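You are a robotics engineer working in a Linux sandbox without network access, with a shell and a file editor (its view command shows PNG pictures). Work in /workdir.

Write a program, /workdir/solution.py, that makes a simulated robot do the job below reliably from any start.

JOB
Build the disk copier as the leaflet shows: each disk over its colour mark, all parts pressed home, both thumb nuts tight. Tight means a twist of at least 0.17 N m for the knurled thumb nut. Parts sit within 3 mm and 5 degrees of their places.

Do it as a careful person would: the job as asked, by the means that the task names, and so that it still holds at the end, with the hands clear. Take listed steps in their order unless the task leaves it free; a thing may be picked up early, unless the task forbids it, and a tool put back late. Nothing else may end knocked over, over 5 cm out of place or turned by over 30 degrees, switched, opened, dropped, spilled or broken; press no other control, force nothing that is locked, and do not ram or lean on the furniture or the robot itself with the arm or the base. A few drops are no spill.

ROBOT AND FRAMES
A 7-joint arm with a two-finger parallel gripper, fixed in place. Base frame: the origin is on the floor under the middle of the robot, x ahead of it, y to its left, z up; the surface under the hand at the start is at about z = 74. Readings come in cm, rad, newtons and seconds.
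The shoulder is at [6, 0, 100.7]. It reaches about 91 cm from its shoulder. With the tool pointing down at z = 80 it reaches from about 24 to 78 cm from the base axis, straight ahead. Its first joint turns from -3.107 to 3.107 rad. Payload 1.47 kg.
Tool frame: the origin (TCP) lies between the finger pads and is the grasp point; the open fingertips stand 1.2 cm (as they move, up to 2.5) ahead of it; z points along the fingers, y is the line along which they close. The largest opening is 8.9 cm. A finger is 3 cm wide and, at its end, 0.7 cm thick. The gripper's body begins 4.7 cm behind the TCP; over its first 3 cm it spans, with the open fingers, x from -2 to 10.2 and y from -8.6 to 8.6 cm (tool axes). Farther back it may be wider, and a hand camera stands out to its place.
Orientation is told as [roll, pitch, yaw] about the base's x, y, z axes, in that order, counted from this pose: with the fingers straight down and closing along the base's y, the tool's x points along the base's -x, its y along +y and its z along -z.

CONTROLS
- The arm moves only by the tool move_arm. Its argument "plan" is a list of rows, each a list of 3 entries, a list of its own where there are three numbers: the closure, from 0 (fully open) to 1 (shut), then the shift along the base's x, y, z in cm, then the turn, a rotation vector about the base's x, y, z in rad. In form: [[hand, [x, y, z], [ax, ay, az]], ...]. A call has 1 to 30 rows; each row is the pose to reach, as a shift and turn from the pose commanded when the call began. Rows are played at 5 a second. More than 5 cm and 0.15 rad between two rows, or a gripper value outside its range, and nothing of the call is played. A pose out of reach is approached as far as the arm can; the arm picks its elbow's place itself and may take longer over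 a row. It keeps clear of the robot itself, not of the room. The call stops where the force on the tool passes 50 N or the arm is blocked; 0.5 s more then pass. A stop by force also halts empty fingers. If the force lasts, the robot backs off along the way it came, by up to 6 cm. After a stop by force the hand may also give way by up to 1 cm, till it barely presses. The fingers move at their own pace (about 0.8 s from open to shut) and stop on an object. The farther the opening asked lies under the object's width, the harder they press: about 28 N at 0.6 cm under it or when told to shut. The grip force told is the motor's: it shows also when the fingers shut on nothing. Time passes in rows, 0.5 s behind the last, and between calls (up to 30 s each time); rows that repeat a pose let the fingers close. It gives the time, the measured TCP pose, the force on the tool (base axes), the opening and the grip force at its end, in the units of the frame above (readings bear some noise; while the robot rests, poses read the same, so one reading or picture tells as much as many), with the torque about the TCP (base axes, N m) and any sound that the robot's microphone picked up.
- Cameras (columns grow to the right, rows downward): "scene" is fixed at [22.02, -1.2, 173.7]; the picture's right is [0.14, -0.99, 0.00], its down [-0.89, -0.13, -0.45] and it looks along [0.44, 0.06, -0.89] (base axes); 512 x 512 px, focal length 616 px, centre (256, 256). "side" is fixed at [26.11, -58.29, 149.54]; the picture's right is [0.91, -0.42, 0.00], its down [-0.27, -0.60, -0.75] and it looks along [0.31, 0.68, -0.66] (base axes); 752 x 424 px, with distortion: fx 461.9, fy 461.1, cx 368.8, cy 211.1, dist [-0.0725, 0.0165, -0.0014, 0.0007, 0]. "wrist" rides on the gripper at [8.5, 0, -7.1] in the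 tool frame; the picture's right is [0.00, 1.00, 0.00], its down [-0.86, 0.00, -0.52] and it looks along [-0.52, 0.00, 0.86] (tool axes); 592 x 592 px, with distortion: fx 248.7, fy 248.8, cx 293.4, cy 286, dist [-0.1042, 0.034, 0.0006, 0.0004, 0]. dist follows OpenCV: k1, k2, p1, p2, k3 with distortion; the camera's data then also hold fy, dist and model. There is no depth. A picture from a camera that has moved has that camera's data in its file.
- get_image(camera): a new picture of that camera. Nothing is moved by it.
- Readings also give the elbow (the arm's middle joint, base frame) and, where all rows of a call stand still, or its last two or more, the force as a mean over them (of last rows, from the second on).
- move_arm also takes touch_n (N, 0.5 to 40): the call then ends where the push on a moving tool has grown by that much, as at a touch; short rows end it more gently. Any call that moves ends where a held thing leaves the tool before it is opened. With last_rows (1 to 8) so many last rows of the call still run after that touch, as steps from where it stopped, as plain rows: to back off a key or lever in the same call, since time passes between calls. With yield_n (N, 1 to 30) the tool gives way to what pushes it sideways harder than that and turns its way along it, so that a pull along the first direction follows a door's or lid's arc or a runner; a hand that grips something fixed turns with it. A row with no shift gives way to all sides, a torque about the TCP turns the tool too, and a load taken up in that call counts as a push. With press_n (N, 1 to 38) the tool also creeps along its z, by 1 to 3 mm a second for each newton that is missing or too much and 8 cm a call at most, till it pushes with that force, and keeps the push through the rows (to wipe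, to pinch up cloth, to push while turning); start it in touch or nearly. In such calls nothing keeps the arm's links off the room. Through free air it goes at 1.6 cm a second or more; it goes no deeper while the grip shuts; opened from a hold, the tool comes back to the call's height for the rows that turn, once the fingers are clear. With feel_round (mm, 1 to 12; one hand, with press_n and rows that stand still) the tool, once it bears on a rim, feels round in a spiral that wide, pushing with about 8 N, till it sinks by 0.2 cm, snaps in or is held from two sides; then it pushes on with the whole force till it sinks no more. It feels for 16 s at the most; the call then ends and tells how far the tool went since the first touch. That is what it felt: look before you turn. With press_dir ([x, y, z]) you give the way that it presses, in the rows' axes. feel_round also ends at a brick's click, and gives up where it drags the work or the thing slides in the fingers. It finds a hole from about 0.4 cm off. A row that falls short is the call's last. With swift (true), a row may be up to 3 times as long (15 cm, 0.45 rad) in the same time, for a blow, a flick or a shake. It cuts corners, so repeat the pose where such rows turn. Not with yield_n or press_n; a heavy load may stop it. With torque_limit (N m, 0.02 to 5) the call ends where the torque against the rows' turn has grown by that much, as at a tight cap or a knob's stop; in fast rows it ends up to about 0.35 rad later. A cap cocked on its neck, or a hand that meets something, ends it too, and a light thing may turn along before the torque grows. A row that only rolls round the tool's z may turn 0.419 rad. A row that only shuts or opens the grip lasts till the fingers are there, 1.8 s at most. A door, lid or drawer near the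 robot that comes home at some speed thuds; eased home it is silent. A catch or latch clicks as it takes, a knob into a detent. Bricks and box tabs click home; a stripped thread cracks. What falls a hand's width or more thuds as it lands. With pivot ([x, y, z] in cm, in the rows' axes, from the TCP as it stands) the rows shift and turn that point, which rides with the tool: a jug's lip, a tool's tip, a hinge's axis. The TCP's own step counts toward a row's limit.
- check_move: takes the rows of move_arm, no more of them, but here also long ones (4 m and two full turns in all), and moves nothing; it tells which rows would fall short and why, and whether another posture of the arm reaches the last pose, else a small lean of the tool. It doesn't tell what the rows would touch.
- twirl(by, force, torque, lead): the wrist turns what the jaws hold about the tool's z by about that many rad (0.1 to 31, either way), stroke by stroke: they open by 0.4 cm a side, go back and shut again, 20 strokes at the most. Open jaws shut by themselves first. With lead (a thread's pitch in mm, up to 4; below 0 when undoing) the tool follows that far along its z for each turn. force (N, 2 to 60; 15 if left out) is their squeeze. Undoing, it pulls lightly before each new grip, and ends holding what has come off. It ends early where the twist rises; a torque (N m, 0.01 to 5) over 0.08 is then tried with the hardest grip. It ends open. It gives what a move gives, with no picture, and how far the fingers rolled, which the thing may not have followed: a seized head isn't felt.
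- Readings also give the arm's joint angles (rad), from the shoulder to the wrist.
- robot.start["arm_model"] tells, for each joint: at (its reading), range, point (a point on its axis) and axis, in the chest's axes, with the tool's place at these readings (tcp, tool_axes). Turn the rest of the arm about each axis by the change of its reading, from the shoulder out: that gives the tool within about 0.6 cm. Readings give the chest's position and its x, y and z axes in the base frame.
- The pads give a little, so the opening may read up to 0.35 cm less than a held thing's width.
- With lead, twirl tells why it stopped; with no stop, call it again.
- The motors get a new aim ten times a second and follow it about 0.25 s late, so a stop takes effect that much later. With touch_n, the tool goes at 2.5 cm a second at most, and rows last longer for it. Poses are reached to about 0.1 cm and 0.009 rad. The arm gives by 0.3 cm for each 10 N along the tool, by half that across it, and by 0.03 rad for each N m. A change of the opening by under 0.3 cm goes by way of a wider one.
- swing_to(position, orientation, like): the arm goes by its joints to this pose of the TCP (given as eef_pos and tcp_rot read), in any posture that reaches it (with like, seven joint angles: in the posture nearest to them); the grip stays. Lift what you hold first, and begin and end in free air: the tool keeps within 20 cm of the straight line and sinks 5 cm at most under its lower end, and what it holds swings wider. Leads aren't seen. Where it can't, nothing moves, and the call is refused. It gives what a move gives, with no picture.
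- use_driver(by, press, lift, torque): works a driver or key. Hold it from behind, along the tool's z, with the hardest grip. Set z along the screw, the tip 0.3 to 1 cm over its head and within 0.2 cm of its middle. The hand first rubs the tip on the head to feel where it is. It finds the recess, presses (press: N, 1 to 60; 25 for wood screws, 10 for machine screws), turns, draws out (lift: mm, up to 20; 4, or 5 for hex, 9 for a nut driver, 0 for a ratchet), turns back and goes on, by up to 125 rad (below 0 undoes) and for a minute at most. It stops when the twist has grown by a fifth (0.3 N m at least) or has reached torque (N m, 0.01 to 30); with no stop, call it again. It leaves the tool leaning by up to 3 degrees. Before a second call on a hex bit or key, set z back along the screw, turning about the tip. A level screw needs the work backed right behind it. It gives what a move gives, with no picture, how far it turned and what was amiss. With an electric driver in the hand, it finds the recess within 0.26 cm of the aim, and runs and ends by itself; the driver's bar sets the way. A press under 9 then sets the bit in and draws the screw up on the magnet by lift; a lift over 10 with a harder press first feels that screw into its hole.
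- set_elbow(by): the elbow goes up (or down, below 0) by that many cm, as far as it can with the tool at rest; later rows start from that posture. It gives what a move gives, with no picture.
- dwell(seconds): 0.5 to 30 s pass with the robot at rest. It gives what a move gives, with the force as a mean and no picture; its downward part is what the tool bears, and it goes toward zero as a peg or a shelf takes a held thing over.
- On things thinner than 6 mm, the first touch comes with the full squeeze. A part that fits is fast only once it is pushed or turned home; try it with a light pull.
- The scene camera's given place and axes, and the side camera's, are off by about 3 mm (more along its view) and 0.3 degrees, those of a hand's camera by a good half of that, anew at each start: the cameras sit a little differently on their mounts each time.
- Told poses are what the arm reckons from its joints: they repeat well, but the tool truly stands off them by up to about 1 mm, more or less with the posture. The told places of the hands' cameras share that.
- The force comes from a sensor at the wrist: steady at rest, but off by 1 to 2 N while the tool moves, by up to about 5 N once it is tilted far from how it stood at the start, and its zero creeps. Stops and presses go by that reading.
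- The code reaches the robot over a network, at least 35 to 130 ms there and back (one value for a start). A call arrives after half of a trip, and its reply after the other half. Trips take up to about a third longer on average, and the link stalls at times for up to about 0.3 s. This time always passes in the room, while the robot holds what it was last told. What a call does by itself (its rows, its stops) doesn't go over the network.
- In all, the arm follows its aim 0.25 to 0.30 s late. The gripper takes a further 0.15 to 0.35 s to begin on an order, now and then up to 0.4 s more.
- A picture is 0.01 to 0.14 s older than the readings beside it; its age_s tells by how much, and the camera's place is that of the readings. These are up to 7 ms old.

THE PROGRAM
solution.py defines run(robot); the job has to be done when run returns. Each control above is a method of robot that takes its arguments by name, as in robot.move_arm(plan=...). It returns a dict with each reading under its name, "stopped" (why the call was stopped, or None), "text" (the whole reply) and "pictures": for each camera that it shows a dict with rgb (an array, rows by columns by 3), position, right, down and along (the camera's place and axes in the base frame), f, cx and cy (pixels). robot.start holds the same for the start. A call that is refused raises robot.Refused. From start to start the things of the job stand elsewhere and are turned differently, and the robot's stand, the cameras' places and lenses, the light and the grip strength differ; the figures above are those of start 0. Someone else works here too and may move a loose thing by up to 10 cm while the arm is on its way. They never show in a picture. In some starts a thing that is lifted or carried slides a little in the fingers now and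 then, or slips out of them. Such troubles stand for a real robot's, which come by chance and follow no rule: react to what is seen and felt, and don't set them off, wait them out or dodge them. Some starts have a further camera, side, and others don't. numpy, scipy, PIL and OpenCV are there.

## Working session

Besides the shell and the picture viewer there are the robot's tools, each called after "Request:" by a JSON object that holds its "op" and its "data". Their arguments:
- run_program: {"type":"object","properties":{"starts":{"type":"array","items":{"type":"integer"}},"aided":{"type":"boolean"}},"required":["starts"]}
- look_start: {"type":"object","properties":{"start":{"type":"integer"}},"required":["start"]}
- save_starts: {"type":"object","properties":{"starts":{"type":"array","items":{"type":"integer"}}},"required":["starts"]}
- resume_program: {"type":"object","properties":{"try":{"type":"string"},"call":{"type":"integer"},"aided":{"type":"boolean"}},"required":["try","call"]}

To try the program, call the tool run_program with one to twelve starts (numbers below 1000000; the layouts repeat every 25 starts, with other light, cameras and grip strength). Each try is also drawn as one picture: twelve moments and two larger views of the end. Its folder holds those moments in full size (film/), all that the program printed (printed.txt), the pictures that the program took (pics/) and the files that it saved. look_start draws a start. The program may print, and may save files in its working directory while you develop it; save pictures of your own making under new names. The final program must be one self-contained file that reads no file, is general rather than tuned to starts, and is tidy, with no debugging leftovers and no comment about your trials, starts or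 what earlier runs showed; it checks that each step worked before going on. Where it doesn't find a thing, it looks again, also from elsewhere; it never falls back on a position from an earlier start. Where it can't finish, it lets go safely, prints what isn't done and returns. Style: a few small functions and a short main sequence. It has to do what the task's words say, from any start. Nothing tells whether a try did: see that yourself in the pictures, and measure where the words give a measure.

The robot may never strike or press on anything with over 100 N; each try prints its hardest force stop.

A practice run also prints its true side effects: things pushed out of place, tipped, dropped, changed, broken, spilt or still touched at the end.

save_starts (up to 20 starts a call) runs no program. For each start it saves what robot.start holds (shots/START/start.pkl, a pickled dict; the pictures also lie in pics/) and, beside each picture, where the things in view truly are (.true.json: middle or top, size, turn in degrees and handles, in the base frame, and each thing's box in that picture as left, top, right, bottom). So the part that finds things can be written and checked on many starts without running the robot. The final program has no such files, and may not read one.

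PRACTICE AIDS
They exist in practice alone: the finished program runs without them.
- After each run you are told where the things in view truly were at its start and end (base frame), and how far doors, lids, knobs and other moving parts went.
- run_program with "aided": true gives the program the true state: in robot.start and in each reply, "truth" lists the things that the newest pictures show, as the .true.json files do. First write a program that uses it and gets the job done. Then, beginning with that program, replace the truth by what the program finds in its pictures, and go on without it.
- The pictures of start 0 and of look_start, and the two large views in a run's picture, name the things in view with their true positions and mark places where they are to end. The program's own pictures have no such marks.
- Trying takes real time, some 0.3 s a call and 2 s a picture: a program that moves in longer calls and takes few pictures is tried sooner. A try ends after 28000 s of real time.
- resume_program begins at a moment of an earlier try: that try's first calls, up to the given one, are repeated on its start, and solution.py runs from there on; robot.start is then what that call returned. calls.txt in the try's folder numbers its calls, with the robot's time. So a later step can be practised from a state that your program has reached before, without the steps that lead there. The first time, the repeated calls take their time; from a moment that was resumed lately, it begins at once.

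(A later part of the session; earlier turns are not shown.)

Request:
{"op": "run_program", "data": {"starts": [605,606,609,611,615,616,617,624], "aided": true}}

```text
start 605: the program ran to its end; ended at 1601 s after 620 calls; force stops 0; side effects: none; picture: runs/029_start605/film.png
truly, at the start (base frame, cm): disk copier base middle [54.4, -12.1, 81.9], turned -90.0 degrees; ribbed guide wall middle [62.1, 12.0, 78.8], turned -88.0 degrees; ribbed guide wall middle [56.6, 11.9, 78.8], turned -88.0 degrees; square case fan middle [80.9, -44.6, 77.0], turned -124.0 degrees; white dust filter middle [50.8, 11.7, 78.3], turned 2.0 degrees; top bar middle [70.8, -12.1, 75.5], turned -85.0 degrees; copier memory module middle [69.3, -35.0, 76.3], turned -90.0 degrees; copier memory module middle [69.3, -39.0, 76.3], turned -90.0 degrees; gold heat sink middle [45.6, -43.7, 75.2], turned 42.0 degrees; black power module middle [45.3, -23.6, 74.9], turned -63.0 degrees; purple boot stick middle [52.8, -29.6, 77.2], turned -90.0 degrees; red disk caddy middle [70.9, 11.1, 80.1], turned -88.0 degrees; orange disk caddy middle [70.7, 18.3, 80.1], turned -88.0 degrees; yellow disk caddy middle [71.0, 6.3, 80.1], turned -88.0 degrees; green disk caddy middle [70.8, 13.5, 80.1], turned -88.0 degrees; blue disk caddy middle [70.9, 8.7, 80.1], turned -88.0 degrees
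truly, at the end (base frame, cm): disk copier base middle [54.4, -12.1, 81.9], turned -90.0 degrees; ribbed guide wall middle [57.9, -11.3, 79.4], turned -90.0 degrees; ribbed guide wall middle [50.9, -11.3, 79.4], turned 90.0 degrees; square case fan middle [54.4, -4.7, 79.5], turned -90.0 degrees; white dust filter middle [54.3, -2.4, 80.4], turned -90.0 degrees; top bar middle [54.3, -12.1, 89.0], turned 90.0 degrees; copier memory module middle [54.5, -17.7, 78.2], turned -90.0 degrees; copier memory module middle [54.5, -19.6, 78.2], turned -89.0 degrees; gold heat sink middle [57.3, -21.9, 77.7], turned -179.0 degrees; black power module middle [51.7, -21.9, 77.6], turned -90.0 degrees; purple boot stick middle [50.9, -0.8, 79.1], turned -90.0 degrees; red disk caddy middle [54.4, -7.1, 82.9], turned -89.0 degrees; orange disk caddy middle [54.4, -8.8, 82.9], turned -89.0 degrees; yellow disk caddy middle [54.4, -10.5, 82.9], turned -89.0 degrees; green disk caddy middle [54.4, -12.2, 82.9], turned -90.0 degrees; blue disk caddy middle [54.4, -13.9, 82.9], turned -90.0 degrees
The copier is built, and both nuts are tight.

start 606: the program ran to its end; ended at 1891 s after 730 calls; force stops 0; side effects: none; picture: runs/029_start606/film.png
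truly, at the start (base frame, cm): disk copier base middle [3.0, -51.5, 81.9], turned -180.0 degrees; ribbed guide wall middle [27.6, -57.5, 78.8], turned -180.0 degrees; ribbed guide wall middle [27.6, -52.0, 78.8], turned -180.0 degrees; square case fan middle [-2.4, -38.9, 77.0], turned -54.0 degrees; white dust filter middle [27.6, -46.3, 78.3], turned -90.0 degrees; top bar middle [3.3, -62.9, 75.5], turned -177.0 degrees; copier memory module middle [-20.1, -64.3, 76.3], turned 180.0 degrees; copier memory module middle [-24.1, -64.3, 76.3], turned 180.0 degrees; gold heat sink middle [3.5, -58.6, 75.2], turned 85.0 degrees; black power module middle [-2.9, -58.8, 75.5], turned -178.0 degrees; purple boot stick middle [-14.6, -47.8, 77.2], turned -180.0 degrees; red disk caddy middle [26.4, -66.3, 80.1], turned -180.0 degrees; orange disk caddy middle [33.6, -66.3, 80.1], turned -180.0 degrees; yellow disk caddy middle [21.6, -66.3, 80.1], turned -180.0 degrees; green disk caddy middle [28.8, -66.3, 80.1], turned -180.0 degrees; blue disk caddy middle [24.0, -66.3, 80.1], turned -180.0 degrees
truly, at the end (base frame, cm): disk copier base middle [3.1, -51.4, 81.9], turned -180.0 degrees; ribbed guide wall middle [3.8, -54.9, 79.4], turned -180.0 degrees; ribbed guide wall middle [3.8, -47.9, 79.4], turned 0.0 degrees; square case fan middle [10.4, -51.4, 79.5], turned -180.0 degrees; white dust filter middle [12.8, -51.4, 80.4], turned 0.0 degrees; top bar middle [3.2, -51.4, 89.0], turned 0.0 degrees; copier memory module middle [-2.5, -51.4, 78.2], turned -180.0 degrees; copier memory module middle [-4.4, -51.4, 78.2], turned -180.0 degrees; gold heat sink middle [-6.7, -54.3, 77.7], turned 90.0 degrees; black power module middle [-6.8, -48.7, 77.6], turned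 -179.0 degrees; purple boot stick middle [14.3, -48.0, 78.9], turned -180.0 degrees; red disk caddy middle [8.1, -51.4, 82.9], turned -180.0 degrees; orange disk caddy middle [6.4, -51.4, 82.9], turned -179.0 degrees; yellow disk caddy middle [4.7, -51.4, 82.9], turned -180.0 degrees; green disk caddy middle [3.0, -51.4, 82.9], turned -179.0 degrees; blue disk caddy middle [1.3, -51.4, 82.9], turned -179.0 degrees
/workdir/copier.py:1615: UserWarning: Gimbal lock detected. Setting third angle to zero since it is not possible to uniquely determine all angles.
  plan = self.plan(name, grasps_of(name), shift(0, 0, sag) @ goals, drawbacks, 3)
The copier is built, and both nuts are tight.

start 609: the program ran to its end; ended at 1849 s after 705 calls; force stops 0; side effects: none; picture: runs/029_start609/film.png
truly, at the start (base frame, cm): disk copier base middle [55.8, -2.3, 81.9], turned -87.0 degrees; ribbed guide wall middle [62.0, 21.7, 78.8], turned -90.0 degrees; ribbed guide wall middle [56.5, 21.7, 78.8], turned -90.0 degrees; square case fan middle [82.0, -27.5, 77.0], turned 2.0 degrees; white dust filter middle [50.8, 21.6, 78.3], turned 0.0 degrees; top bar middle [69.8, -1.0, 75.5], turned -90.0 degrees; copier memory module middle [69.3, -25.0, 76.3], turned -90.0 degrees; copier memory module middle [69.3, -29.0, 76.3], turned -90.0 degrees; gold heat sink middle [71.5, -35.1, 75.0], turned -87.0 degrees; black power module middle [41.5, -17.6, 74.9], turned -158.0 degrees; purple boot stick middle [52.8, -19.6, 77.2], turned -90.0 degrees; red disk caddy middle [70.8, 20.6, 80.1], turned -90.0 degrees; orange disk caddy middle [70.7, 27.8, 80.1], turned -90.0 degrees; yellow disk caddy middle [70.8, 15.8, 80.1], turned -90.0 degrees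; green disk caddy middle [70.8, 23.0, 80.1], turned -90.0 degrees; blue disk caddy middle [70.8, 18.2, 80.1], turned -90.0 degrees
truly, at the end (base frame, cm): disk copier base middle [55.8, -2.3, 81.9], turned -87.0 degrees; ribbed guide wall middle [59.2, -1.4, 79.4], turned -87.0 degrees; ribbed guide wall middle [52.2, -1.8, 79.4], turned 93.0 degrees; square case fan middle [55.4, 5.0, 79.5], turned 93.0 degrees; white dust filter middle [55.3, 7.4, 80.4], turned 93.0 degrees; top bar middle [55.9, -2.4, 89.0], turned -87.0 degrees; copier memory module middle [56.1, -7.9, 78.2], turned -87.0 degrees; copier memory module middle [56.2, -9.8, 78.2], turned -87.0 degrees; gold heat sink middle [59.1, -12.0, 77.7], turned -177.0 degrees; black power module middle [53.5, -12.3, 77.6], turned 93.0 degrees; purple boot stick middle [51.8, 8.8, 78.9], turned -87.0 degrees; red disk caddy middle [55.5, 2.6, 82.9], turned -87.0 degrees; orange disk caddy middle [55.6, 0.9, 82.9], turned -87.0 degrees; yellow disk caddy middle [55.7, -0.7, 82.9], turned -87.0 degrees; green disk caddy middle [55.8, -2.4, 82.9], turned -87.0 degrees; blue disk caddy middle [55.9, -4.1, 82.9], turned -87.0 degrees
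Trouble with the left nut: the left nut is not where it was.
The copier is built, and both nuts are tight.

start 611: the program ran to its end; ended at 1711 s after 640 calls; force stops 0; side effects: none; picture: runs/029_start611/film.png
truly, at the start (base frame, cm): disk copier base middle [44.9, 6.2, 81.9], turned 177.0 degrees; ribbed guide wall middle [59.6, 22.6, 78.8], turned -89.0 degrees; ribbed guide wall middle [54.1, 22.6, 78.8], turned -89.0 degrees; square case fan middle [43.5, -10.9, 77.0], turned 24.0 degrees; white dust filter middle [48.4, 22.5, 78.3], turned 1.0 degrees; top bar middle [65.2, -0.8, 75.5], turned -101.0 degrees; copier memory module middle [68.0, -26.2, 76.3], turned -90.0 degrees; copier memory module middle [68.0, -30.2, 76.3], turned -90.0 degrees; gold heat sink middle [60.1, -32.1, 76.8], turned -61.0 degrees; black power module middle [75.7, -34.2, 75.6], turned 25.0 degrees; purple boot stick middle [51.6, -20.7, 77.2], turned -90.0 degrees; red disk caddy middle [68.4, 21.6, 80.1], turned -89.0 degrees; orange disk caddy middle [68.3, 28.8, 80.1], turned -89.0 degrees; yellow disk caddy middle [68.5, 16.8, 80.1], turned -89.0 degrees; green disk caddy middle [68.3, 24.0, 80.1], turned -89.0 degrees; blue disk caddy middle [68.4, 19.2, 80.1], turned -89.0 degrees
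truly, at the end (base frame, cm): disk copier base middle [44.9, 6.1, 81.9], turned 177.0 degrees; ribbed guide wall middle [45.4, 2.6, 79.4], turned 177.0 degrees; ribbed guide wall middle [45.8, 9.6, 79.4], turned -3.0 degrees; square case fan middle [52.3, 5.8, 79.5], turned -3.0 degrees; white dust filter middle [54.6, 5.7, 80.4], turned 177.0 degrees; top bar middle [44.9, 6.1, 89.0], turned -3.0 degrees; copier memory module middle [39.3, 6.4, 78.2], turned 178.0 degrees; copier memory module middle [37.4, 6.5, 78.2], turned 177.0 degrees; gold heat sink middle [35.0, 3.8, 77.7], turned -93.0 degrees; black power module middle [35.2, 9.4, 77.6], turned 177.0 degrees; purple boot stick middle [56.3, 9.0, 78.9], turned -3.0 degrees; red disk caddy middle [49.9, 5.9, 82.9], turned 178.0 degrees; orange disk caddy middle [48.2, 6.0, 82.9], turned 177.0 degrees; yellow disk caddy middle [46.5, 6.1, 82.9], turned 177.0 degrees; green disk caddy middle [44.8, 6.1, 82.9], turned 177.0 degrees; blue disk caddy middle [43.1, 6.2, 82.9], turned 177.0 degrees
The copier is built, and both nuts are tight.

start 615: the program ran to its end; ended at 1616 s after 649 calls; force stops 0; side effects: none; picture: runs/029_start615/film.png
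truly, at the start (base frame, cm): disk copier base middle [7.7, -42.4, 81.9], turned 92.0 degrees; ribbed guide wall middle [27.6, -57.5, 78.8], turned 180.0 degrees; ribbed guide wall middle [27.6, -52.0, 78.8], turned -180.0 degrees; square case fan middle [-31.6, -58.6, 77.0], turned -92.0 degrees; white dust filter middle [27.6, -46.3, 78.3], turned -90.0 degrees; top bar middle [3.5, -61.9, 75.5], turned -174.0 degrees; copier memory module middle [-20.1, -64.3, 76.3], turned -180.0 degrees; copier memory module middle [-24.1, -64.3, 76.3], turned -180.0 degrees; gold heat sink middle [14.3, -60.9, 76.8], turned 136.0 degrees; black power module middle [-10.2, -50.0, 75.5], turned -57.0 degrees; purple boot stick middle [-14.6, -47.8, 77.2], turned -180.0 degrees; red disk caddy middle [26.4, -66.3, 80.1], turned 180.0 degrees; orange disk caddy middle [33.6, -66.3, 80.1], turned 180.0 degrees; yellow disk caddy middle [21.6, -66.3, 80.1], turned 180.0 degrees; green disk caddy middle [28.8, -66.3, 80.1], turned 180.0 degrees; blue disk caddy middle [24.0, -66.3, 80.1], turned 180.0 degrees
truly, at the end (base frame, cm): disk copier base middle [7.7, -42.4, 81.9], turned 92.0 degrees; ribbed guide wall middle [4.2, -43.2, 79.4], turned 92.0 degrees; ribbed guide wall middle [11.2, -43.1, 79.4], turned -88.0 degrees; square case fan middle [7.9, -49.8, 79.5], turned -88.0 degrees; white dust filter middle [8.0, -52.1, 80.4], turned -88.0 degrees; top bar middle [7.8, -42.5, 89.0], turned -88.0 degrees; copier memory module middle [7.5, -36.8, 78.2], turned 92.0 degrees; copier memory module middle [7.5, -34.9, 78.2], turned 92.0 degrees; gold heat sink middle [4.6, -32.7, 77.7], turned -178.0 degrees; black power module middle [10.2, -32.5, 77.6], turned -89.0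 degrees; purple boot stick middle [11.4, -53.6, 78.9], turned -88.0 degrees; red disk caddy middle [7.8, -47.4, 82.9], turned 92.0 degrees; orange disk caddy middle [7.8, -45.7, 82.9], turned 92.0 degrees; yellow disk caddy middle [7.7, -44.0, 82.9], turned 91.0 degrees; green disk caddy middle [7.7, -42.3, 82.9], turned 92.0 degrees; blue disk caddy middle [7.6, -40.6, 82.9], turned 92.0 degrees
The copier is built, and both nuts are tight.

start 616: the program ran to its end; ended at 1284 s after 580 calls; force stops 0; side effects: none; picture: runs/029_start616/film.png
truly, at the start (base frame, cm): disk copier base middle [50.8, 8.7, 81.9], turned -9.0 degrees; ribbed guide wall middle [54.8, 29.1, 78.8], turned -77.0 degrees; ribbed guide wall middle [49.4, 27.9, 78.8], turned -77.0 degrees; square case fan middle [79.7, -26.7, 77.0], turned -147.0 degrees; white dust filter middle [43.8, 26.6, 78.3], turned 13.0 degrees; top bar middle [75.0, 9.5, 75.5], turned -91.0 degrees; copier memory module middle [74.1, -14.5, 76.3], turned -91.0 degrees; copier memory module middle [74.0, -18.5, 76.3], turned -91.0 degrees; gold heat sink middle [83.5, -15.2, 75.0], turned 140.0 degrees; black power module middle [75.8, 5.8, 76.7], turned -158.0 degrees; purple boot stick middle [57.7, -8.7, 77.2], turned -91.0 degrees; red disk caddy middle [63.6, 29.8, 80.1], turned -77.0 degrees; orange disk caddy middle [62.0, 36.8, 80.1], turned -77.0 degrees; yellow disk caddy middle [64.7, 25.1, 80.1], turned -77.0 degrees; green disk caddy middle [63.1, 32.2, 80.1], turned -77.0 degrees; blue disk caddy middle [64.1, 27.5, 80.1], turned -77.0 degrees
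truly, at the end (base frame, cm): disk copier base middle [50.7, 8.7, 81.9], turned -9.0 degrees; ribbed guide wall middle [50.5, 12.3, 79.4], turned -9.0 degrees; ribbed guide wall middle [49.4, 5.3, 79.4], turned 171.0 degrees; square case fan middle [43.5, 9.8, 79.5], turned -9.0 degrees; white dust filter middle [41.1, 10.2, 80.4], turned -9.0 degrees; top bar middle [50.8, 8.6, 89.0], turned -9.0 degrees; copier memory module middle [56.3, 7.8, 78.2], turned -9.0 degrees; copier memory module middle [58.2, 7.5, 78.2], turned -9.0 degrees; gold heat sink middle [60.9, 9.9, 77.7], turned 81.0 degrees; black power module middle [60.0, 4.4, 77.6], turned -9.0 degrees; purple boot stick middle [39.1, 7.1, 78.9], turned -10.0 degrees; red disk caddy middle [45.8, 9.4, 82.9], turned -9.0 degrees; orange disk caddy middle [47.5, 9.2, 82.9], turned -9.0 degrees; yellow disk caddy middle [49.2, 8.9, 82.9], turned -9.0 degrees; green disk caddy middle [50.8, 8.7, 82.9], turned -9.0 degrees; blue disk caddy middle [52.5, 8.4, 82.9], turned -9.0 degrees
Trouble with the left nut: the arm was stopped: out of reach.
Trouble with the left nut: the arm was stopped: out of reach.
Trouble with the left nut: the arm was stopped: out of reach.
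Trouble with the left nut: the arm was stopped: out of reach.
Stopped, since the left nut could not be fitted. Not done: left nut, right nut.
The hand is not clear: the arm was stopped: out of reach.

start 617: the program ran to its end; ended at 1733 s after 669 calls; force stops 0; side effects: none; picture: runs/029_start617/film.png
truly, at the start (base frame, cm): disk copier base middle [48.7, -0.8, 81.9], turned 69.0 degrees; ribbed guide wall middle [60.3, 22.5, 78.8], turned -91.0 degrees; ribbed guide wall middle [54.8, 22.6, 78.8], turned -91.0 degrees; square case fan middle [64.0, -21.8, 77.4], turned -94.0 degrees; white dust filter middle [49.1, 22.7, 78.3], turned -1.0 degrees; top bar middle [70.3, -0.6, 75.5], turned -89.0 degrees; copier memory module middle [63.7, -26.7, 76.3], turned -94.0 degrees; copier memory module middle [63.4, -30.7, 76.3], turned -94.0 degrees; gold heat sink middle [66.2, -37.2, 75.0], turned -66.0 degrees; black power module middle [75.2, -37.1, 74.9], turned -30.0 degrees; purple boot stick middle [47.6, -20.1, 77.2], turned -94.0 degrees; red disk caddy middle [69.0, 21.2, 80.1], turned -91.0 degrees; orange disk caddy middle [69.1, 28.4, 80.1], turned -91.0 degrees; yellow disk caddy middle [69.0, 16.4, 80.1], turned -91.0 degrees; green disk caddy middle [69.1, 23.6, 80.1], turned -91.0 degrees; blue disk caddy middle [69.0, 18.8, 80.1], turned -91.0 degrees
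truly, at the end (base frame, cm): disk copier base middle [48.7, -0.8, 81.9], turned 69.0 degrees; ribbed guide wall middle [45.1, -0.2, 79.4], turned 69.0 degrees; ribbed guide wall middle [51.7, -2.7, 79.4], turned -111.0 degrees; square case fan middle [46.1, -7.7, 79.5], turned -111.0 degrees; white dust filter middle [45.2, -9.9, 80.4], turned -111.0 degrees; top bar middle [48.6, -0.8, 89.0], turned -111.0 degrees; copier memory module middle [50.7, 4.5, 78.2], turned 69.0 degrees; copier memory module middle [51.3, 6.2, 78.2], turned 69.0 degrees; gold heat sink middle [49.5, 9.4, 77.7], turned -21.0 degrees; black power module middle [54.8, 7.4, 77.6], turned 69.0 degrees; purple boot stick middle [47.8, -12.5, 78.9], turned 69.0 degrees; red disk caddy middle [46.9, -5.4, 82.9], turned 69.0 degrees; orange disk caddy middle [47.5, -3.9, 82.9], turned 69.0 degrees; yellow disk caddy middle [48.1, -2.3, 82.9], turned 69.0 degrees; green disk caddy middle [48.7, -0.7, 82.9], turned 69.0 degrees; blue disk caddy middle [49.3, 0.9, 82.9], turned 69.0 degrees
/workdir/copier.py:1615: UserWarning: Gimbal lock detected. Setting third angle to zero since it is not possible to uniquely determine all angles.
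  plan = self.plan(name, grasps_of(name), shift(0, 0, sag) @ goals, drawbacks, 3)
The copier is built, and both nuts are tight.

start 624: the program ran to its end; ended at 1738 s after 648 calls; force stops 0; side effects: none; picture: runs/029_start624/film.png
truly, at the start (base frame, cm): disk copier base middle [58.4, -0.1, 81.9], turned 85.0 degrees; ribbed guide wall middle [62.5, 22.6, 78.8], turned -90.0 degrees; ribbed guide wall middle [57.0, 22.6, 78.8], turned -90.0 degrees; square case fan middle [40.3, -14.6, 77.0], turned 12.0 degrees; white dust filter middle [51.3, 22.6, 78.3], turned 0.0 degrees; top bar middle [72.1, -1.8, 75.5], turned -88.0 degrees; copier memory module middle [70.1, -26.3, 76.3], turned -92.0 degrees; copier memory module middle [70.0, -30.3, 76.3], turned -92.0 degrees; gold heat sink middle [61.8, -37.4, 75.0], turned 18.0 degrees; black power module middle [46.9, -34.6, 74.9], turned -16.0 degrees; purple boot stick middle [53.8, -20.3, 77.2], turned -92.0 degrees; red disk caddy middle [71.3, 21.4, 80.1], turned -90.0 degrees; orange disk caddy middle [71.3, 28.6, 80.1], turned -90.0 degrees; yellow disk caddy middle [71.3, 16.6, 80.1], turned -90.0 degrees; green disk caddy middle [71.3, 23.8, 80.1], turned -90.0 degrees; blue disk caddy middle [71.3, 19.0, 80.1], turned -90.0 degrees
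truly, at the end (base frame, cm): disk copier base middle [58.3, -0.1, 81.9], turned 85.0 degrees; ribbed guide wall middle [54.8, -0.6, 79.4], turned 85.0 degrees; ribbed guide wall middle [61.8, -1.1, 79.4], turned -95.0 degrees; square case fan middle [57.7, -7.4, 79.5], turned 85.0 degrees; white dust filter middle [57.5, -9.8, 80.4], turned -95.0 degrees; top bar middle [58.3, 0.0, 89.0], turned -95.0 degrees; copier memory module middle [58.8, 5.5, 78.2], turned 86.0 degrees; copier memory module middle [58.9, 7.4, 78.2], turned 85.0 degrees; gold heat sink middle [56.3, 9.9, 77.7], turned 85.0 degrees; black power module middle [61.9, 9.5, 77.6], turned -95.0 degrees; purple boot stick middle [60.8, -11.6, 78.9], turned -95.0 degrees; red disk caddy middle [57.9, -5.1, 82.9], turned 85.0 degrees; orange disk caddy middle [58.1, -3.4, 82.9], turned 85.0 degrees; yellow disk caddy middle [58.2, -1.7, 82.9], turned 85.0 degrees; green disk caddy middle [58.3, 0.0, 82.9], turned 85.0 degrees; blue disk caddy middle [58.5, 1.7, 82.9], turned 85.0 degrees
The copier is built, and both nuts are tight.
```

```bash
cd /workdir; sed -n '/STEP top bar/,$p' runs/029_start616/log.txt | cut -c1-420 | head -90
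```

```text
STEP top bar call 498
PLAN top bar 4.45 4.78 [-0.0, 0.0, 2.16, 0.0, 0.0, -180.0] 1 cpu 0.5
  #499 move_arm {'n': 15, 'd': [20.05, 1.43, -0.06]} t 1150.6 [75.13, 9.37, 93.18] F [0.2, -0.3, 0.5] M [0.03, 0.05, -0.01] o 7.52 0.1 J [0.188, 0.984, -0.15, 0.663, 0.127, 1.492, 1.691]
  #500 swing_to {} t 1151.8 [75.03, 9.31, 93.08] F [0.1, -0.1, 0.1] M [0.01, 0.03, -0.01] o 7.52 0.0 J [0.176, 0.976, -0.119, 0.681, 0.099, 1.485, 1.698]
  #501 move_arm {'n': 3, 'd': [0.0, 0.0, 0.0]} t 1153.4 [75.02, 9.32, 93.07] F [0.0, 0.0, 0.4] M [-0.01, 0.02, -0.01] o 5.53 0.1
  #502 pic wrist
refit top bar [-0.11, -0.01, -0.0, 0.0, -0.0, -0.13] 0.69 268 T [0.01, 0.06, -0.01] yaw 0.4 tilt 0
  #503 move_arm {'n': 7, 'd': [-0.01, 0.11, -13.73]} t 1155.6 [75.01, 9.46, 79.36] F [-0.1, 0.0, 0.1] M [-0.01, 0.01, -0.01] o 5.53 0.0
  #504 pic wrist
refit top bar [-0.0, 0.0, -0.0, 0.0, -0.02, 0.02] 0.77 508 T [0.01, 0.06, -0.0] yaw 0.4 tilt 0
  #505 move_arm {'touch_n': 6, 'n': 5, 'd': [0.0, 0.0, -2.05]} t 1157.8 [74.99, 9.42, 77.32] F [0.1, 0.1, 0.4] M [-0.02, 0.03, -0.01] o 5.53 0.0
  #506 move_arm {'n': 3, 'd': [0.0, 0.0, 0.0]} t 1159.6 [74.99, 9.42, 77.35] F [0.1, -0.1, 0.5] M [0.0, 0.03, 0.0] o 4.81 27.7
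  #507 move_arm {'n': 6, 'd': [0.0, 0.0, 2.5]} t 1161.4 [74.96, 9.44, 79.86] F [0.3, 0.1, -1.0] M [-0.02, 0.06, -0.01] o 4.81 27.5
  #508 move_arm {'n': 18, 'd': [-24.22, -0.86, 13.9]} t 1165.8 [50.71, 8.53, 93.73] F [0.3, 0.1, -1.1] M [-0.01, 0.05, -0.01] o 4.81 27.7 J [0.161, -0.014, 0.03, 2.147, -0.003, 1.011, 0.356]
  #509 pic wrist
slide -0.03
inhand [-0.0, 0.0, -0.03, -0.0, 0.0, -0.0] [0.7, 0.82, 0.84] TAKEN T [0.01, 0.07, 0.05] yaw 0.4 tilt 0
  #510 move_arm {'n': 5, 'd': [-0.01, 0.01, 1.82]} t 1167.9 [50.73, 8.53, 95.59] F [0.3, 0.1, -0.6] M [-0.02, 0.05, -0.01] o 4.81 27.4
  #511 move_arm {'touch_n': 6, 'n': 7, 'd': [0.01, -0.0, -2.0]} t 1169.9 [50.76, 8.55, 93.59] F [0.1, 0.2, -0.7] M [-0.02, 0.02, -0.01] o 4.81 28.2
  #512 pic wrist
inhand same [0.78, 0.84, 0.85]  T [-0.04, 0.05, -0.01] yaw 0.4 tilt 0
  #513 move_arm {'touch_n': 6, 'n': 3, 'd': [0.0, 0.0, 0.0]} t 1171.5 [50.77, 8.55, 93.56] F [0.3, 0.0, -0.7] M [-0.01, 0.05, 0.0] o 4.81 27.3
  #514 move_arm {'touch_n': 4, 'n': 11, 'd': [0.01, -0.0, -2.2]} t 1174.4 [50.78, 8.56, 91.34] F [0.4, 0.0, -0.7] M [0.02, 0.08, 0.02] o 4.81 28.1
  #515 move_arm {'touch_n': 5, 'n': 3, 'd': [0.0, 0.0, 0.14]} t 1175.6 [50.79, 8.58, 91.5] F [0.0, -0.2, -0.8] M [0.03, 0.01, -0.01] o 4.81 27.6
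lowered [0.02, -0.01, 0.02, -0.17, 0.06, -0.11]
  #516 move_arm {'n': 3, 'd': [0.0, 0.0, 0.0]} t 1177.0 [50.79, 8.58, 91.5] F [0.3, 0.0, 0.2] M [-0.01, 0.05, -0.01] o 5.33 0.1
  #517 move_arm {'n': 4, 'd': [0.0, 0.0, 2.44]} t 1178.5 [50.78, 8.58, 93.95] F [0.2, 0.3, 0.3] M [-0.05, 0.04, -0.01] o 5.33 0.0
PROUD?
  #518 pic wrist
refit top bar [0.0, -0.03, -0.01, 0.0, -0.01, -0.25] 0.75 235 T [0.05, 0.05, 0.01] yaw 0.5 tilt 0
STEP left nut call 518
PLAN left nut 1.94 2.4 [0.0, 0.0, 2.75, 0.0, 0.0, -75.0] 2 cpu 0.1
  #519 move_arm {'n': 20, 'd': [12.84, -24.02, -0.28]} t 1183.5 [63.59, -15.46, 93.67] F [0.2, -0.2, 0.2] M [0.02, 0.03, -0.01] o 5.33 0.0 J [-0.031, 0.469, -0.293, 1.518, 0.143, 1.178, 1.993]
  #520 swing_to {} t 1184.6 [63.65, -15.5, 93.62] F [0.3, 0.0, 0.3] M [-0.01, 0.06, -0.01] o 5.33 0.2 J [-0.223, 0.457, -0.049, 1.518, 0.023, 1.169, 2.066]
  #521 move_arm {'n': 3, 'd': [0.0, 0.0, 0.0]} t 1186.3 [63.63, -15.49, 93.6] F [0.3, 0.1, 0.1] M [-0.01, 0.05, -0.01] o 3.24 0.0
  #522 pic wrist
refit left nut [0.03, 0.06, -0.0, 0.0, 0.0, 0.03] 0.89 61
  #523 move_arm {'n': 7, 'd': [-0.07, -0.0, -13.07]} t 1188.5 [63.49, -15.42, 80.52] F [0.3, 0.0, 0.3] M [-0.01, 0.06, -0.01] o 3.24 0.1
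  #524 pic wrist
refit left nut [0.03, -0.04, 0.0, 0.0, -0.0, 0.01] 0.87 61
refit left nut [-0.01, 0.01, 0.0, 0.0, 0.0, 0.01] 0.85 122
  #525 move_arm {'touch_n': 6, 'n': 5, 'd': [0.01, 0.03, -2.05]} t 1190.5 [63.54, -15.43, 78.45] F [0.0, -0.2, 0.5] M [0.03, 0.02, -0.01] o 3.24 0.1
  #526 move_arm {'n': 3, 'd': [0.0, 0.0, 0.0]} t 1192.3 [63.54, -15.43, 78.47] F [-0.1, -0.2, 0.7] M [0.01, 0.02, -0.01] o 2.39 27.8
  #527 move_arm {'n': 6, 'd': [0.0, 0.0, 2.5]} t 1194.2 [63.52, -15.44, 81.03] F [-0.1, -0.2, -0.4] M [0.03, 0.0, -0.01] o 2.39 27.9
  #528 move_arm {'n': 30, 'd': [-21.49, 24.66, 16.99]} t 1201.0 [42.03, 9.23, 97.97] F [0.0, 0.1, 0.1] M [-0.03, 0.02, 0.0] o 2.39 28.4 J [-0.007, -0.349, 0.23, 2.346, 0.089, 1.134, -1.082]
  #529 move_arm {'n': 6, 'd': [-3.16, 1.29, -3.98]} t 1202.8 [38.9, 10.55, 94.03] F [0.2, -0.1, 0.3] M [0.02, 0.04, -0.01] o 2.39 28.1
  #530 swing_to {} t 1203.9 [38.92, 10.54, 94.06] F [0.4, -0.2, -0.3] M [0.03, 0.08, -0.01] o 2.39 28.0 J [0.291, -0.396, 0.016, 2.51, 0.009, 1.025, -1.365]
  #531 pic wrist
inhand same [0.78, 0.78, 0.81] 
refit base [-0.1, -0.01, 0.0, 0.0, -0.0, 0.3] 0.59 172 T [0.12, 0.13, -0.05] yaw -0.0 tilt 0
  #532 move_arm {'n': 5, 'd': [-0.12, -0.05, 1.95]} t 1205.9 [38.76, 10.43, 96.0] F [0.4, -0.2, -0.1] M [0.02, 0.08, -0.01] o 2.39 27.8
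  #533 move_arm {'touch_n': 6, 'n': 6, 'd': [0.01, -0.0, -2.0]} t 1207.7 [38.8, 10.47, 94.01] F [-0.2, 0.0, -0.2] M [0.0, -0.01, -0.01] o 2.39 27.9
  #534 pic wrist
inhand same [0.74, 0.74, 0.8] 
refit base [-0.01, -0.0, 0.0, 0.0, -0.0, -0.0] 0.62 173 T [0.13, 0.13, -0.05] yaw -0.0 tilt 0
  #535 move_arm {'n': 3, 'd': [-0.01, -0.0, -0.7]} t 1209.3 [38.79, 10.45, 93.27] F [0.1, 0.1, -0.4] M [-0.02, 0.03, 0.0] o 2.39 27.8
  #536 move_arm {'touch_n': 4, 'n': 13, 'd': [0.01, -0.0, -1.5]} t 1211.4 [38.91, 10.51, 92.48] F [3.3, 1.5, -0.6] M [0.04, -0.01, -0.01] o 2.39 27.9 stopped in row 8: touch the 
  #537 move_arm {'n': 21, 'd': [0.04, -0.05, -0.1]} t 1216.2 [38.93, 10.5, 92.45] F [2.8, 1.4, 2.0] M [-0.02, 0.04, 0.0] o 2.39 27.8 J [-0.12, -0.407, 0.408, 2.534, 0.185, 0.99, 1.075]
  #538 move_arm {'touch_n': 3, 'n': 10, 'd': [0.0, 0.0, 0.8]} t 1217.3 [38.93, 10.5, 92.45] F [4.1, 1.7, 0.1] M [0.01, 0.04, 0.0] o 2.39 27.5 stopped in row 2: touch the 
  #539 move_arm {'n': 3, 'd': [0.0, -0.0, -0.02]} t 1218.5 [38.93, 10.5, 92.45] F [4.0, 1.6, -0.2] M [-0.02, 0.02, 0.01] o 2.39 28.3
  #540 move_arm {'n': 3, 'd': [0.0, 0.0, 0.0]} t 1220.5 [38.93, 10.5, 92.45] F [0.2, -0.4, 0.5] M [0.05, 0.04, -0.01] o 2.88 0.0
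  #541 move_arm {'n': 4, 'd': [0.0, 0.0, 2.63]} t 1222.0 [38.83, 10.44, 95.09] F [0.1, 0.3, 0.3] M [-0.06, 0.02, -0.01] o 2.88 0.1
  #542 move_arm {'n': 3, 'd': [0.0, 0.0, 0.0]} t 1223.2 [38.83, 10.45, 95.09] F [-0.2, 0.0, 0.4] M [0.0, -0.01, -0.01] o 3.2 0.1
  #543 move_arm {'n': 23, 'd': [-0.04, 0.02, 0.26]} t 1228.5 [38.73, 10.47, 95.33] F [0.0, -0.1, 0.7] M [0.01, 0.01, -0.01] o 3.2 0.1 J [0.365, -0.419, -0.051, 2.489, -0.024, 1.066, -1.344]
  #544 swing_to {} t 1229.4 [38.78, 10.44, 95.27] F [0.1, -0.3, 0.5] M [0.03, 0.02, 0.0] o 3.2 0.1 J [0.328, -0.417, -0.017, 2.491, -0.01, 1.063, -1.36]
  #545 move_arm {'touch_n': 6, 'n': 6, 'd': [0.0, 0.0, -3.0]} t 1231.6 [38.77, 10.42, 92.29] F [0.0, 0.0, 0.6] M [0.0, 0.0, -0.01] o 3.2 0.1
  #546 twirl {'by': 25.132741228718345, 'lead': 0.8, 'torque': 0.22} t 1260.5 [39.0, 10.49, 92.29] F [0.0, 0.2, 0.6] M [-0.02, 0.02, -0.01] o 2.36 28.0 J [-0.958, -0.892, 1.084, 2.478, 0.796, 1.292, 3.06] fingers rolled: 4.887 strokes: 5 stopped: the arm has no room for the strokes
  #547 move_arm {'n': 3, 'd': [0.0, 0.0, 0.0]} t 1262.1 [39.0, 10.49, 92.29] F [-0.1, 0.1, 0.6] M [-0.01, 0.0, -0.01] o 3.17 0.1
  #548 move_arm {'n': 5, 'd': [0.0, 0.0, 3.5]} t 1263.0 [38.98, 10.46, 92.63] F [0.0, 0.3, 0.1] M [-0.05, 0.02, -0.01] o 3.17 0.1 out of reach, approached as far as the arm can: row 1 (row 1: the arm would meet the robot's body; short by 0.9 cm and 0.0 rad)
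PRINT Trouble with the left nut: the arm was stopped: out of reach.
  #549 move_arm {'n': 3, 'd': [0.0, 0.0, 0.0]} t 1264.4 [38.99, 10.46, 92.63] F [-0.1, 0.3, 0.1] M [-0.04, 0.0, -0.01] o 3.67 0.1
  #550 move_arm {'n': 6, 'd': [0.0, 0.0, 5.0]} t 1265.2 [38.99, 10.47, 92.63] F [0.2, 0.0, 0.1] M [-0.01, 0.04, -0.01] o 3.67 0.0 out of reach, approached as far as the arm can: row 1 (row 1: the arm would meet the robot's body; short by 1.2 cm and 0.0 rad)
  #551 move_arm {'n': 5, 'd': [0.0, 0.0, 1.26]} t 1266.0 [38.99, 10.47, 92.63] F [-0.1, 0.2, 0.2] M [-0.02, -0.01, 0.0] o 3.67 0.2 out of reach, approached as far as the arm can: row 1 (row 1: the arm would meet the robot's body; short by 4.0 cm and 0.0 rad)
  #552 move_arm {'n': 5, 'd': [0.0, 0.0, 1.26]} t 1267.0 [38.99, 10.47, 92.63] F [0.1, 0.2, 0.1] M [-0.02, 0.02, -0.01] o 3.67 0.2 out of reach, approached as far as the arm can: row 1 (row 1: the arm would meet the robot's body; short by 4.0 cm and 0.0 rad)
  #553 move_arm {'n': 5, 'd': [0.0, 0.0, 1.26]} t 1267.9 [38.99, 10.46, 92.63] F [0.0, 0.2, 0.2] M [-0.03, 0.01, -0.01] o 3.67 0.1 out of reach, approached as far as the arm can: row 1 (row 1: the arm would meet the robot's body; short by 4.0 cm and 0.0 rad)
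PRINT Trouble with the left nut: the arm was stopped: out of reach.
  #554 move_arm {'n': 3, 'd': [0.0, 0.0, 0.0]} t 1269.7 [38.99, 10.47, 92.63] F [0.0, -0.1, 0.4] M [0.01, 0.02, -0.01] o 4.16 0.1
  #555 move_arm {'n': 6, 'd': [0.0, 0.0, 5.0]} t 1270.5 [38.99, 10.47, 92.63] F [-0.1, 0.1, 0.5] M [-0.01, 0.0, -0.01] o 4.16 0.1 out of reach, approached as far as the arm can: row 1 (row 1: the arm would meet the robot's body; short by 1.2 cm and 0.0 rad)
  #556 move_arm {'n': 5, 'd': [0.0, 0.0, 1.22]} t 1271.3 [38.99, 10.47, 92.63] F [-0.2, 0.2, 0.4] M [-0.03, -0.02, -0.01] o 4.16 0.0 out of reach, approached as far as the arm can: row 1 (row 1: the arm would meet the robot's body; short by 4.0 cm and 0.0 rad)
  #557 move_arm {'n': 5, 'd': [0.0, 0.0, 1.22]} t 1272.2 [38.99, 10.47, 92.63] F [0.0, 0.0, 0.3] M [0.0, 0.02, -0.01] o 4.16 0.1 out of reach, approached as far as the arm can: row 1 (row 1: the arm would meet the robot's body; short by 4.0 cm and 0.0 rad)
  #558 move_arm {'n': 5, 'd': [0.0, 0.0, 1.22]} t 1273.2 [38.99, 10.46, 92.63] F [-0.1, 0.0, 0.2] M [0.0, -0.01, -0.01] o 4.16 0.1 out of reach, approached as far as the arm can: row 1 (row 1: the arm would meet the robot's body; short by 4.0 cm and 0.0 rad)
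PRINT Trouble with the left nut: the arm was stopped: out of reach.
  #559 move_arm {'n': 3, 'd': [0.0, 0.0, 0.0]} t 1274.9 [38.99, 10.47, 92.63] F [-0.1, 0.2, 0.4] M [-0.01, 0.0, -0.01] o 4.68 0.0
  #560 move_arm {'n': 6, 'd': [0.0, 0.0, 5.0]} t 1275.7 [38.99, 10.46, 92.63] F [-0.1, 0.0, 0.4] M [0.0, 0.0, -0.01] o 4.68 0.1 out of reach, approached as far as the arm can: row 1 (row 1: the arm would meet the robot's body; short by 1.2 cm and 0.0 rad)
  #561 move_arm {'n': 5, 'd': [0.0, 0.0, 1.16]} t 1276.6 [38.99, 10.47, 92.63] F [-0.1, -0.1, 0.1] M [0.02, 0.0, -0.01] o 4.68 0.0 out of reach, approached as far as the arm can: row 1 (row 1: the arm would meet the robot's body; short by 4.0 cm and 0.0 rad)
  #562 move_arm {'n': 5, 'd': [0.0, -0.01, 1.16]} t 1277.5 [38.99, 10.47, 92.63] F [-0.2, -0.1, 0.2] M [0.02, -0.01, -0.01] o 4.68 0.1 out of reach, approached as far as the arm can: row 1 (row 1: the arm would meet the robot's body; short by 4.0 cm and 0.0 rad)
  #563 move_arm {'n': 5, 'd': [0.0, -0.01, 1.16]} t 1278.5 [38.99, 10.46, 92.63] F [-0.2, -0.1, 0.2] M [0.01, -0.01, -0.01] o 4.68 0.1 out of reach, approached as far as the arm can: row 1 (row 1: the arm would meet the robot's body; short by 4.0 cm and 0.0 rad)
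PRINT Trouble with the left nut: the arm was stopped: out of reach.
PRINT Stopped, since the left nut could not be fitted. Not done: left nut, right nut.
  #564 move_arm {'n': 3, 'd': [0.0, 0.0, 0.0]} t 1280.2 [38.99, 10.47, 92.63] F [-0.3, 0.2, 0.4] M [-0.03, -0.03, 0.0] o 5.17 0.0
```

```bash
cd /workdir && sed -n '/STEP boot stick/,/STEP dust/p' runs/029_start605/log.txt | cut -c1-300; grep -n "heard" runs/029_start605/log.txt | cut -c1-40,180-330 | head -30
```

```text
STEP boot stick call 268
PLAN boot stick 3.72 1.64 [1.01, 0.0, 4.65, -0.0, -15.0, 180.0] 0 cpu 1.7
  #269 move_arm {'n': 12, 'd': [-1.66, -26.49, 6.66]} t 681.2 [52.77, -30.58, 93.75] F [-0.2, 0.4, 0.7] M [-0.07, -0.05, 0.01] o 6.47 0.0
  #270 swing_to {} t 682.2 [52.85, -30.58, 93.71] F [0.2, 0.3, 0.5] M [-0.04, 0.02, 0.03] o 6.47 0.1 J [-0.613, 0.456, -0.061, 1.506, 0.234, 1.353, 0.826]
  #271 move_arm {'n': 3, 'd': [0.0, 0.0, 0.0]} t 684.0 [52.76, -30.54, 93.71] F [0.3, 0.4, 0.3] M [-0.04, 0.03, 0.03] o 2.49 0.1
  #272 pic wrist
refit tray [0.06, 0.03, -0.0, -0.01, -0.01, 0.06] 0.88 215
refit boot stick [-0.01, 0.01, 0.0, -0.0, 0.0, 0.0] 0.84 71 T [-0.04, 0.03, -0.02] yaw -0.1 tilt 0
  #273 move_arm {'n': 6, 'd': [0.04, -0.07, -10.8]} t 686.1 [52.83, -30.62, 82.94] F [-0.1, 0.2, 0.7] M [-0.04, -0.02, 0.02] o 2.49 0.1
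  #274 pic wrist
refit tray [0.0, 0.04, -0.0, 0.0, -0.02, 0.04] 0.83 336
refit boot stick [-0.02, -0.02, 0.0, 0.01, -0.01, -0.0] 0.76 142 T [-0.07, 0.02, -0.02] yaw -0.1 tilt 0
  #275 move_arm {'touch_n': 6, 'n': 6, 'd': [0.02, 0.01, -3.32]} t 688.7 [52.84, -30.64, 79.59] F [-0.3, 0.4, 0.7] M [-0.06, -0.06, 0.0] o 2.49 0.0
  #276 move_arm {'n': 3, 'd': [0.0, 0.0, 0.0]} t 690.3 [52.83, -30.64, 79.59] F [-0.5, 0.3, 0.7] M [-0.05, -0.08, 0.0] o 1.71 27.7
  #277 move_arm {'n': 6, 'd': [0.0, 0.0, 2.5]} t 692.1 [52.82, -30.64, 82.12] F [-0.1, 0.6, 0.5] M [-0.09, -0.04, 0.0] o 1.68 27.5
  #278 move_arm {'n': 14, 'd': [-1.83, 28.85, 13.86]} t 695.6 [51.03, -1.8, 95.99] F [0.0, 0.3, 0.5] M [-0.05, -0.01, 0.02] o 1.68 27.6 J [-0.297, -0.024, 0.138, 2.098, 0.286, 1.129, 1.269]
  #279 pic wrist
inhand same [0.6, 0.64, 0.71]  T [-0.02, -0.02, -0.02] yaw -0.7 tilt 1
refit base [0.02, 0.03, -0.0, 0.0, 0.01, 0.15] 0.82 302 T [-0.19, -0.01, -0.05] yaw -0.8 tilt 0
  #280 move_arm {'n': 7, 'd': [0.0, -0.03, -10.61]} t 698.0 [50.99, -1.79, 85.34] F [0.4, 0.4, 0.4] M [-0.06, 0.04, 0.03] o 1.68 28.0
  #281 move_arm {'touch_n': 6, 'n': 6, 'd': [0.0, -0.0, -2.0]} t 699.8 [51.02, -1.83, 83.37] F [-0.1, 0.5, 0.6] M [-0.07, -0.04, 0.02] o 1.68 28.0
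  #282 pic wrist
inhand same [0.64, 0.65, 0.76]  T [-0.11, 0.01, 0.0] yaw -0.7 tilt 0
refit base [-0.03, -0.01, 0.0, -0.0, 0.01, -0.05] 0.78 208 T [-0.18, -0.04, -0.05] yaw -0.7 tilt 0
  #283 move_arm {'touch_n': 6, 'n': 3, 'd': [-0.0, 0.03, 0.0]} t 701.3 [51.03, -1.83, 83.38] F [-0.2, 0.3, 0.6] M [-0.05, -0.04, 0.02] o 1.68 27.4
  #284 move_arm {'touch_n': 4, 'n': 11, 'd': [0.0, -0.0, -2.2]} t 703.6 [51.01, -1.85, 81.76] F [0.4, -0.2, -1.1] M [-0.08, -0.02, 0.02] o 1.68 27.9 stopped in row 9: touch the 
  #285 move_arm {'touch_n': 12, 'n': 10, 'd': [0.0, 0.0, -1.06]} t 705.7 [51.02, -1.85, 81.44] F [0.6, -0.5, -3.5] M [-0.12, -0.07, 0.01] o 1.68 27.7 heard: snap stopped in row 8: touch the 
lowered [0.08, -0.02, 0.14, -0.05, -0.2, -0.04]
  #286 move_arm {'n': 3, 'd': [0.0, 0.0, 0.0]} t 707.9 [51.02, -1.85, 81.44] F [0.1, 0.3, 0.8] M [-0.05, 0.01, 0.02] o 2.21 0.0
  #287 move_arm {'n': 5, 'd': [0.0, 0.0, 4.23]} t 709.5 [51.0, -1.85, 85.82] F [0.0, 0.2, 0.7] M [-0.04, -0.01, 0.01] o 2.21 0.0
STEP dust filter call 287
202:  #154 move_arm {'touch_n': 4, 'n':  10: touch the
255:  #189 move_arm {'touch_n': 4, 'n': : touch the
284:  #207 move_arm {'touch_n': 4, 'n':  10: touch the
313:  #225 move_arm {'touch_n': 4, 'n': 0: touch the
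404:  #285 move_arm {'touch_n': 12, 'n':w 8: touch the 
543:  #373 move_arm {'touch_n': 12, 'n':9: touch the 
581:  #399 move_arm {'touch_n': 4, 'n': ouch the
611:  #418 move_arm {'touch_n': 12, 'n':1: touch the
647:  #443 move_arm {'touch_n': 12, 'n':11: touch the
678:  #463 move_arm {'touch_n': 12, 'n':w 8: touch the 
711:  #484 move_arm {'touch_n': 12, 'n':8: touch the 
```

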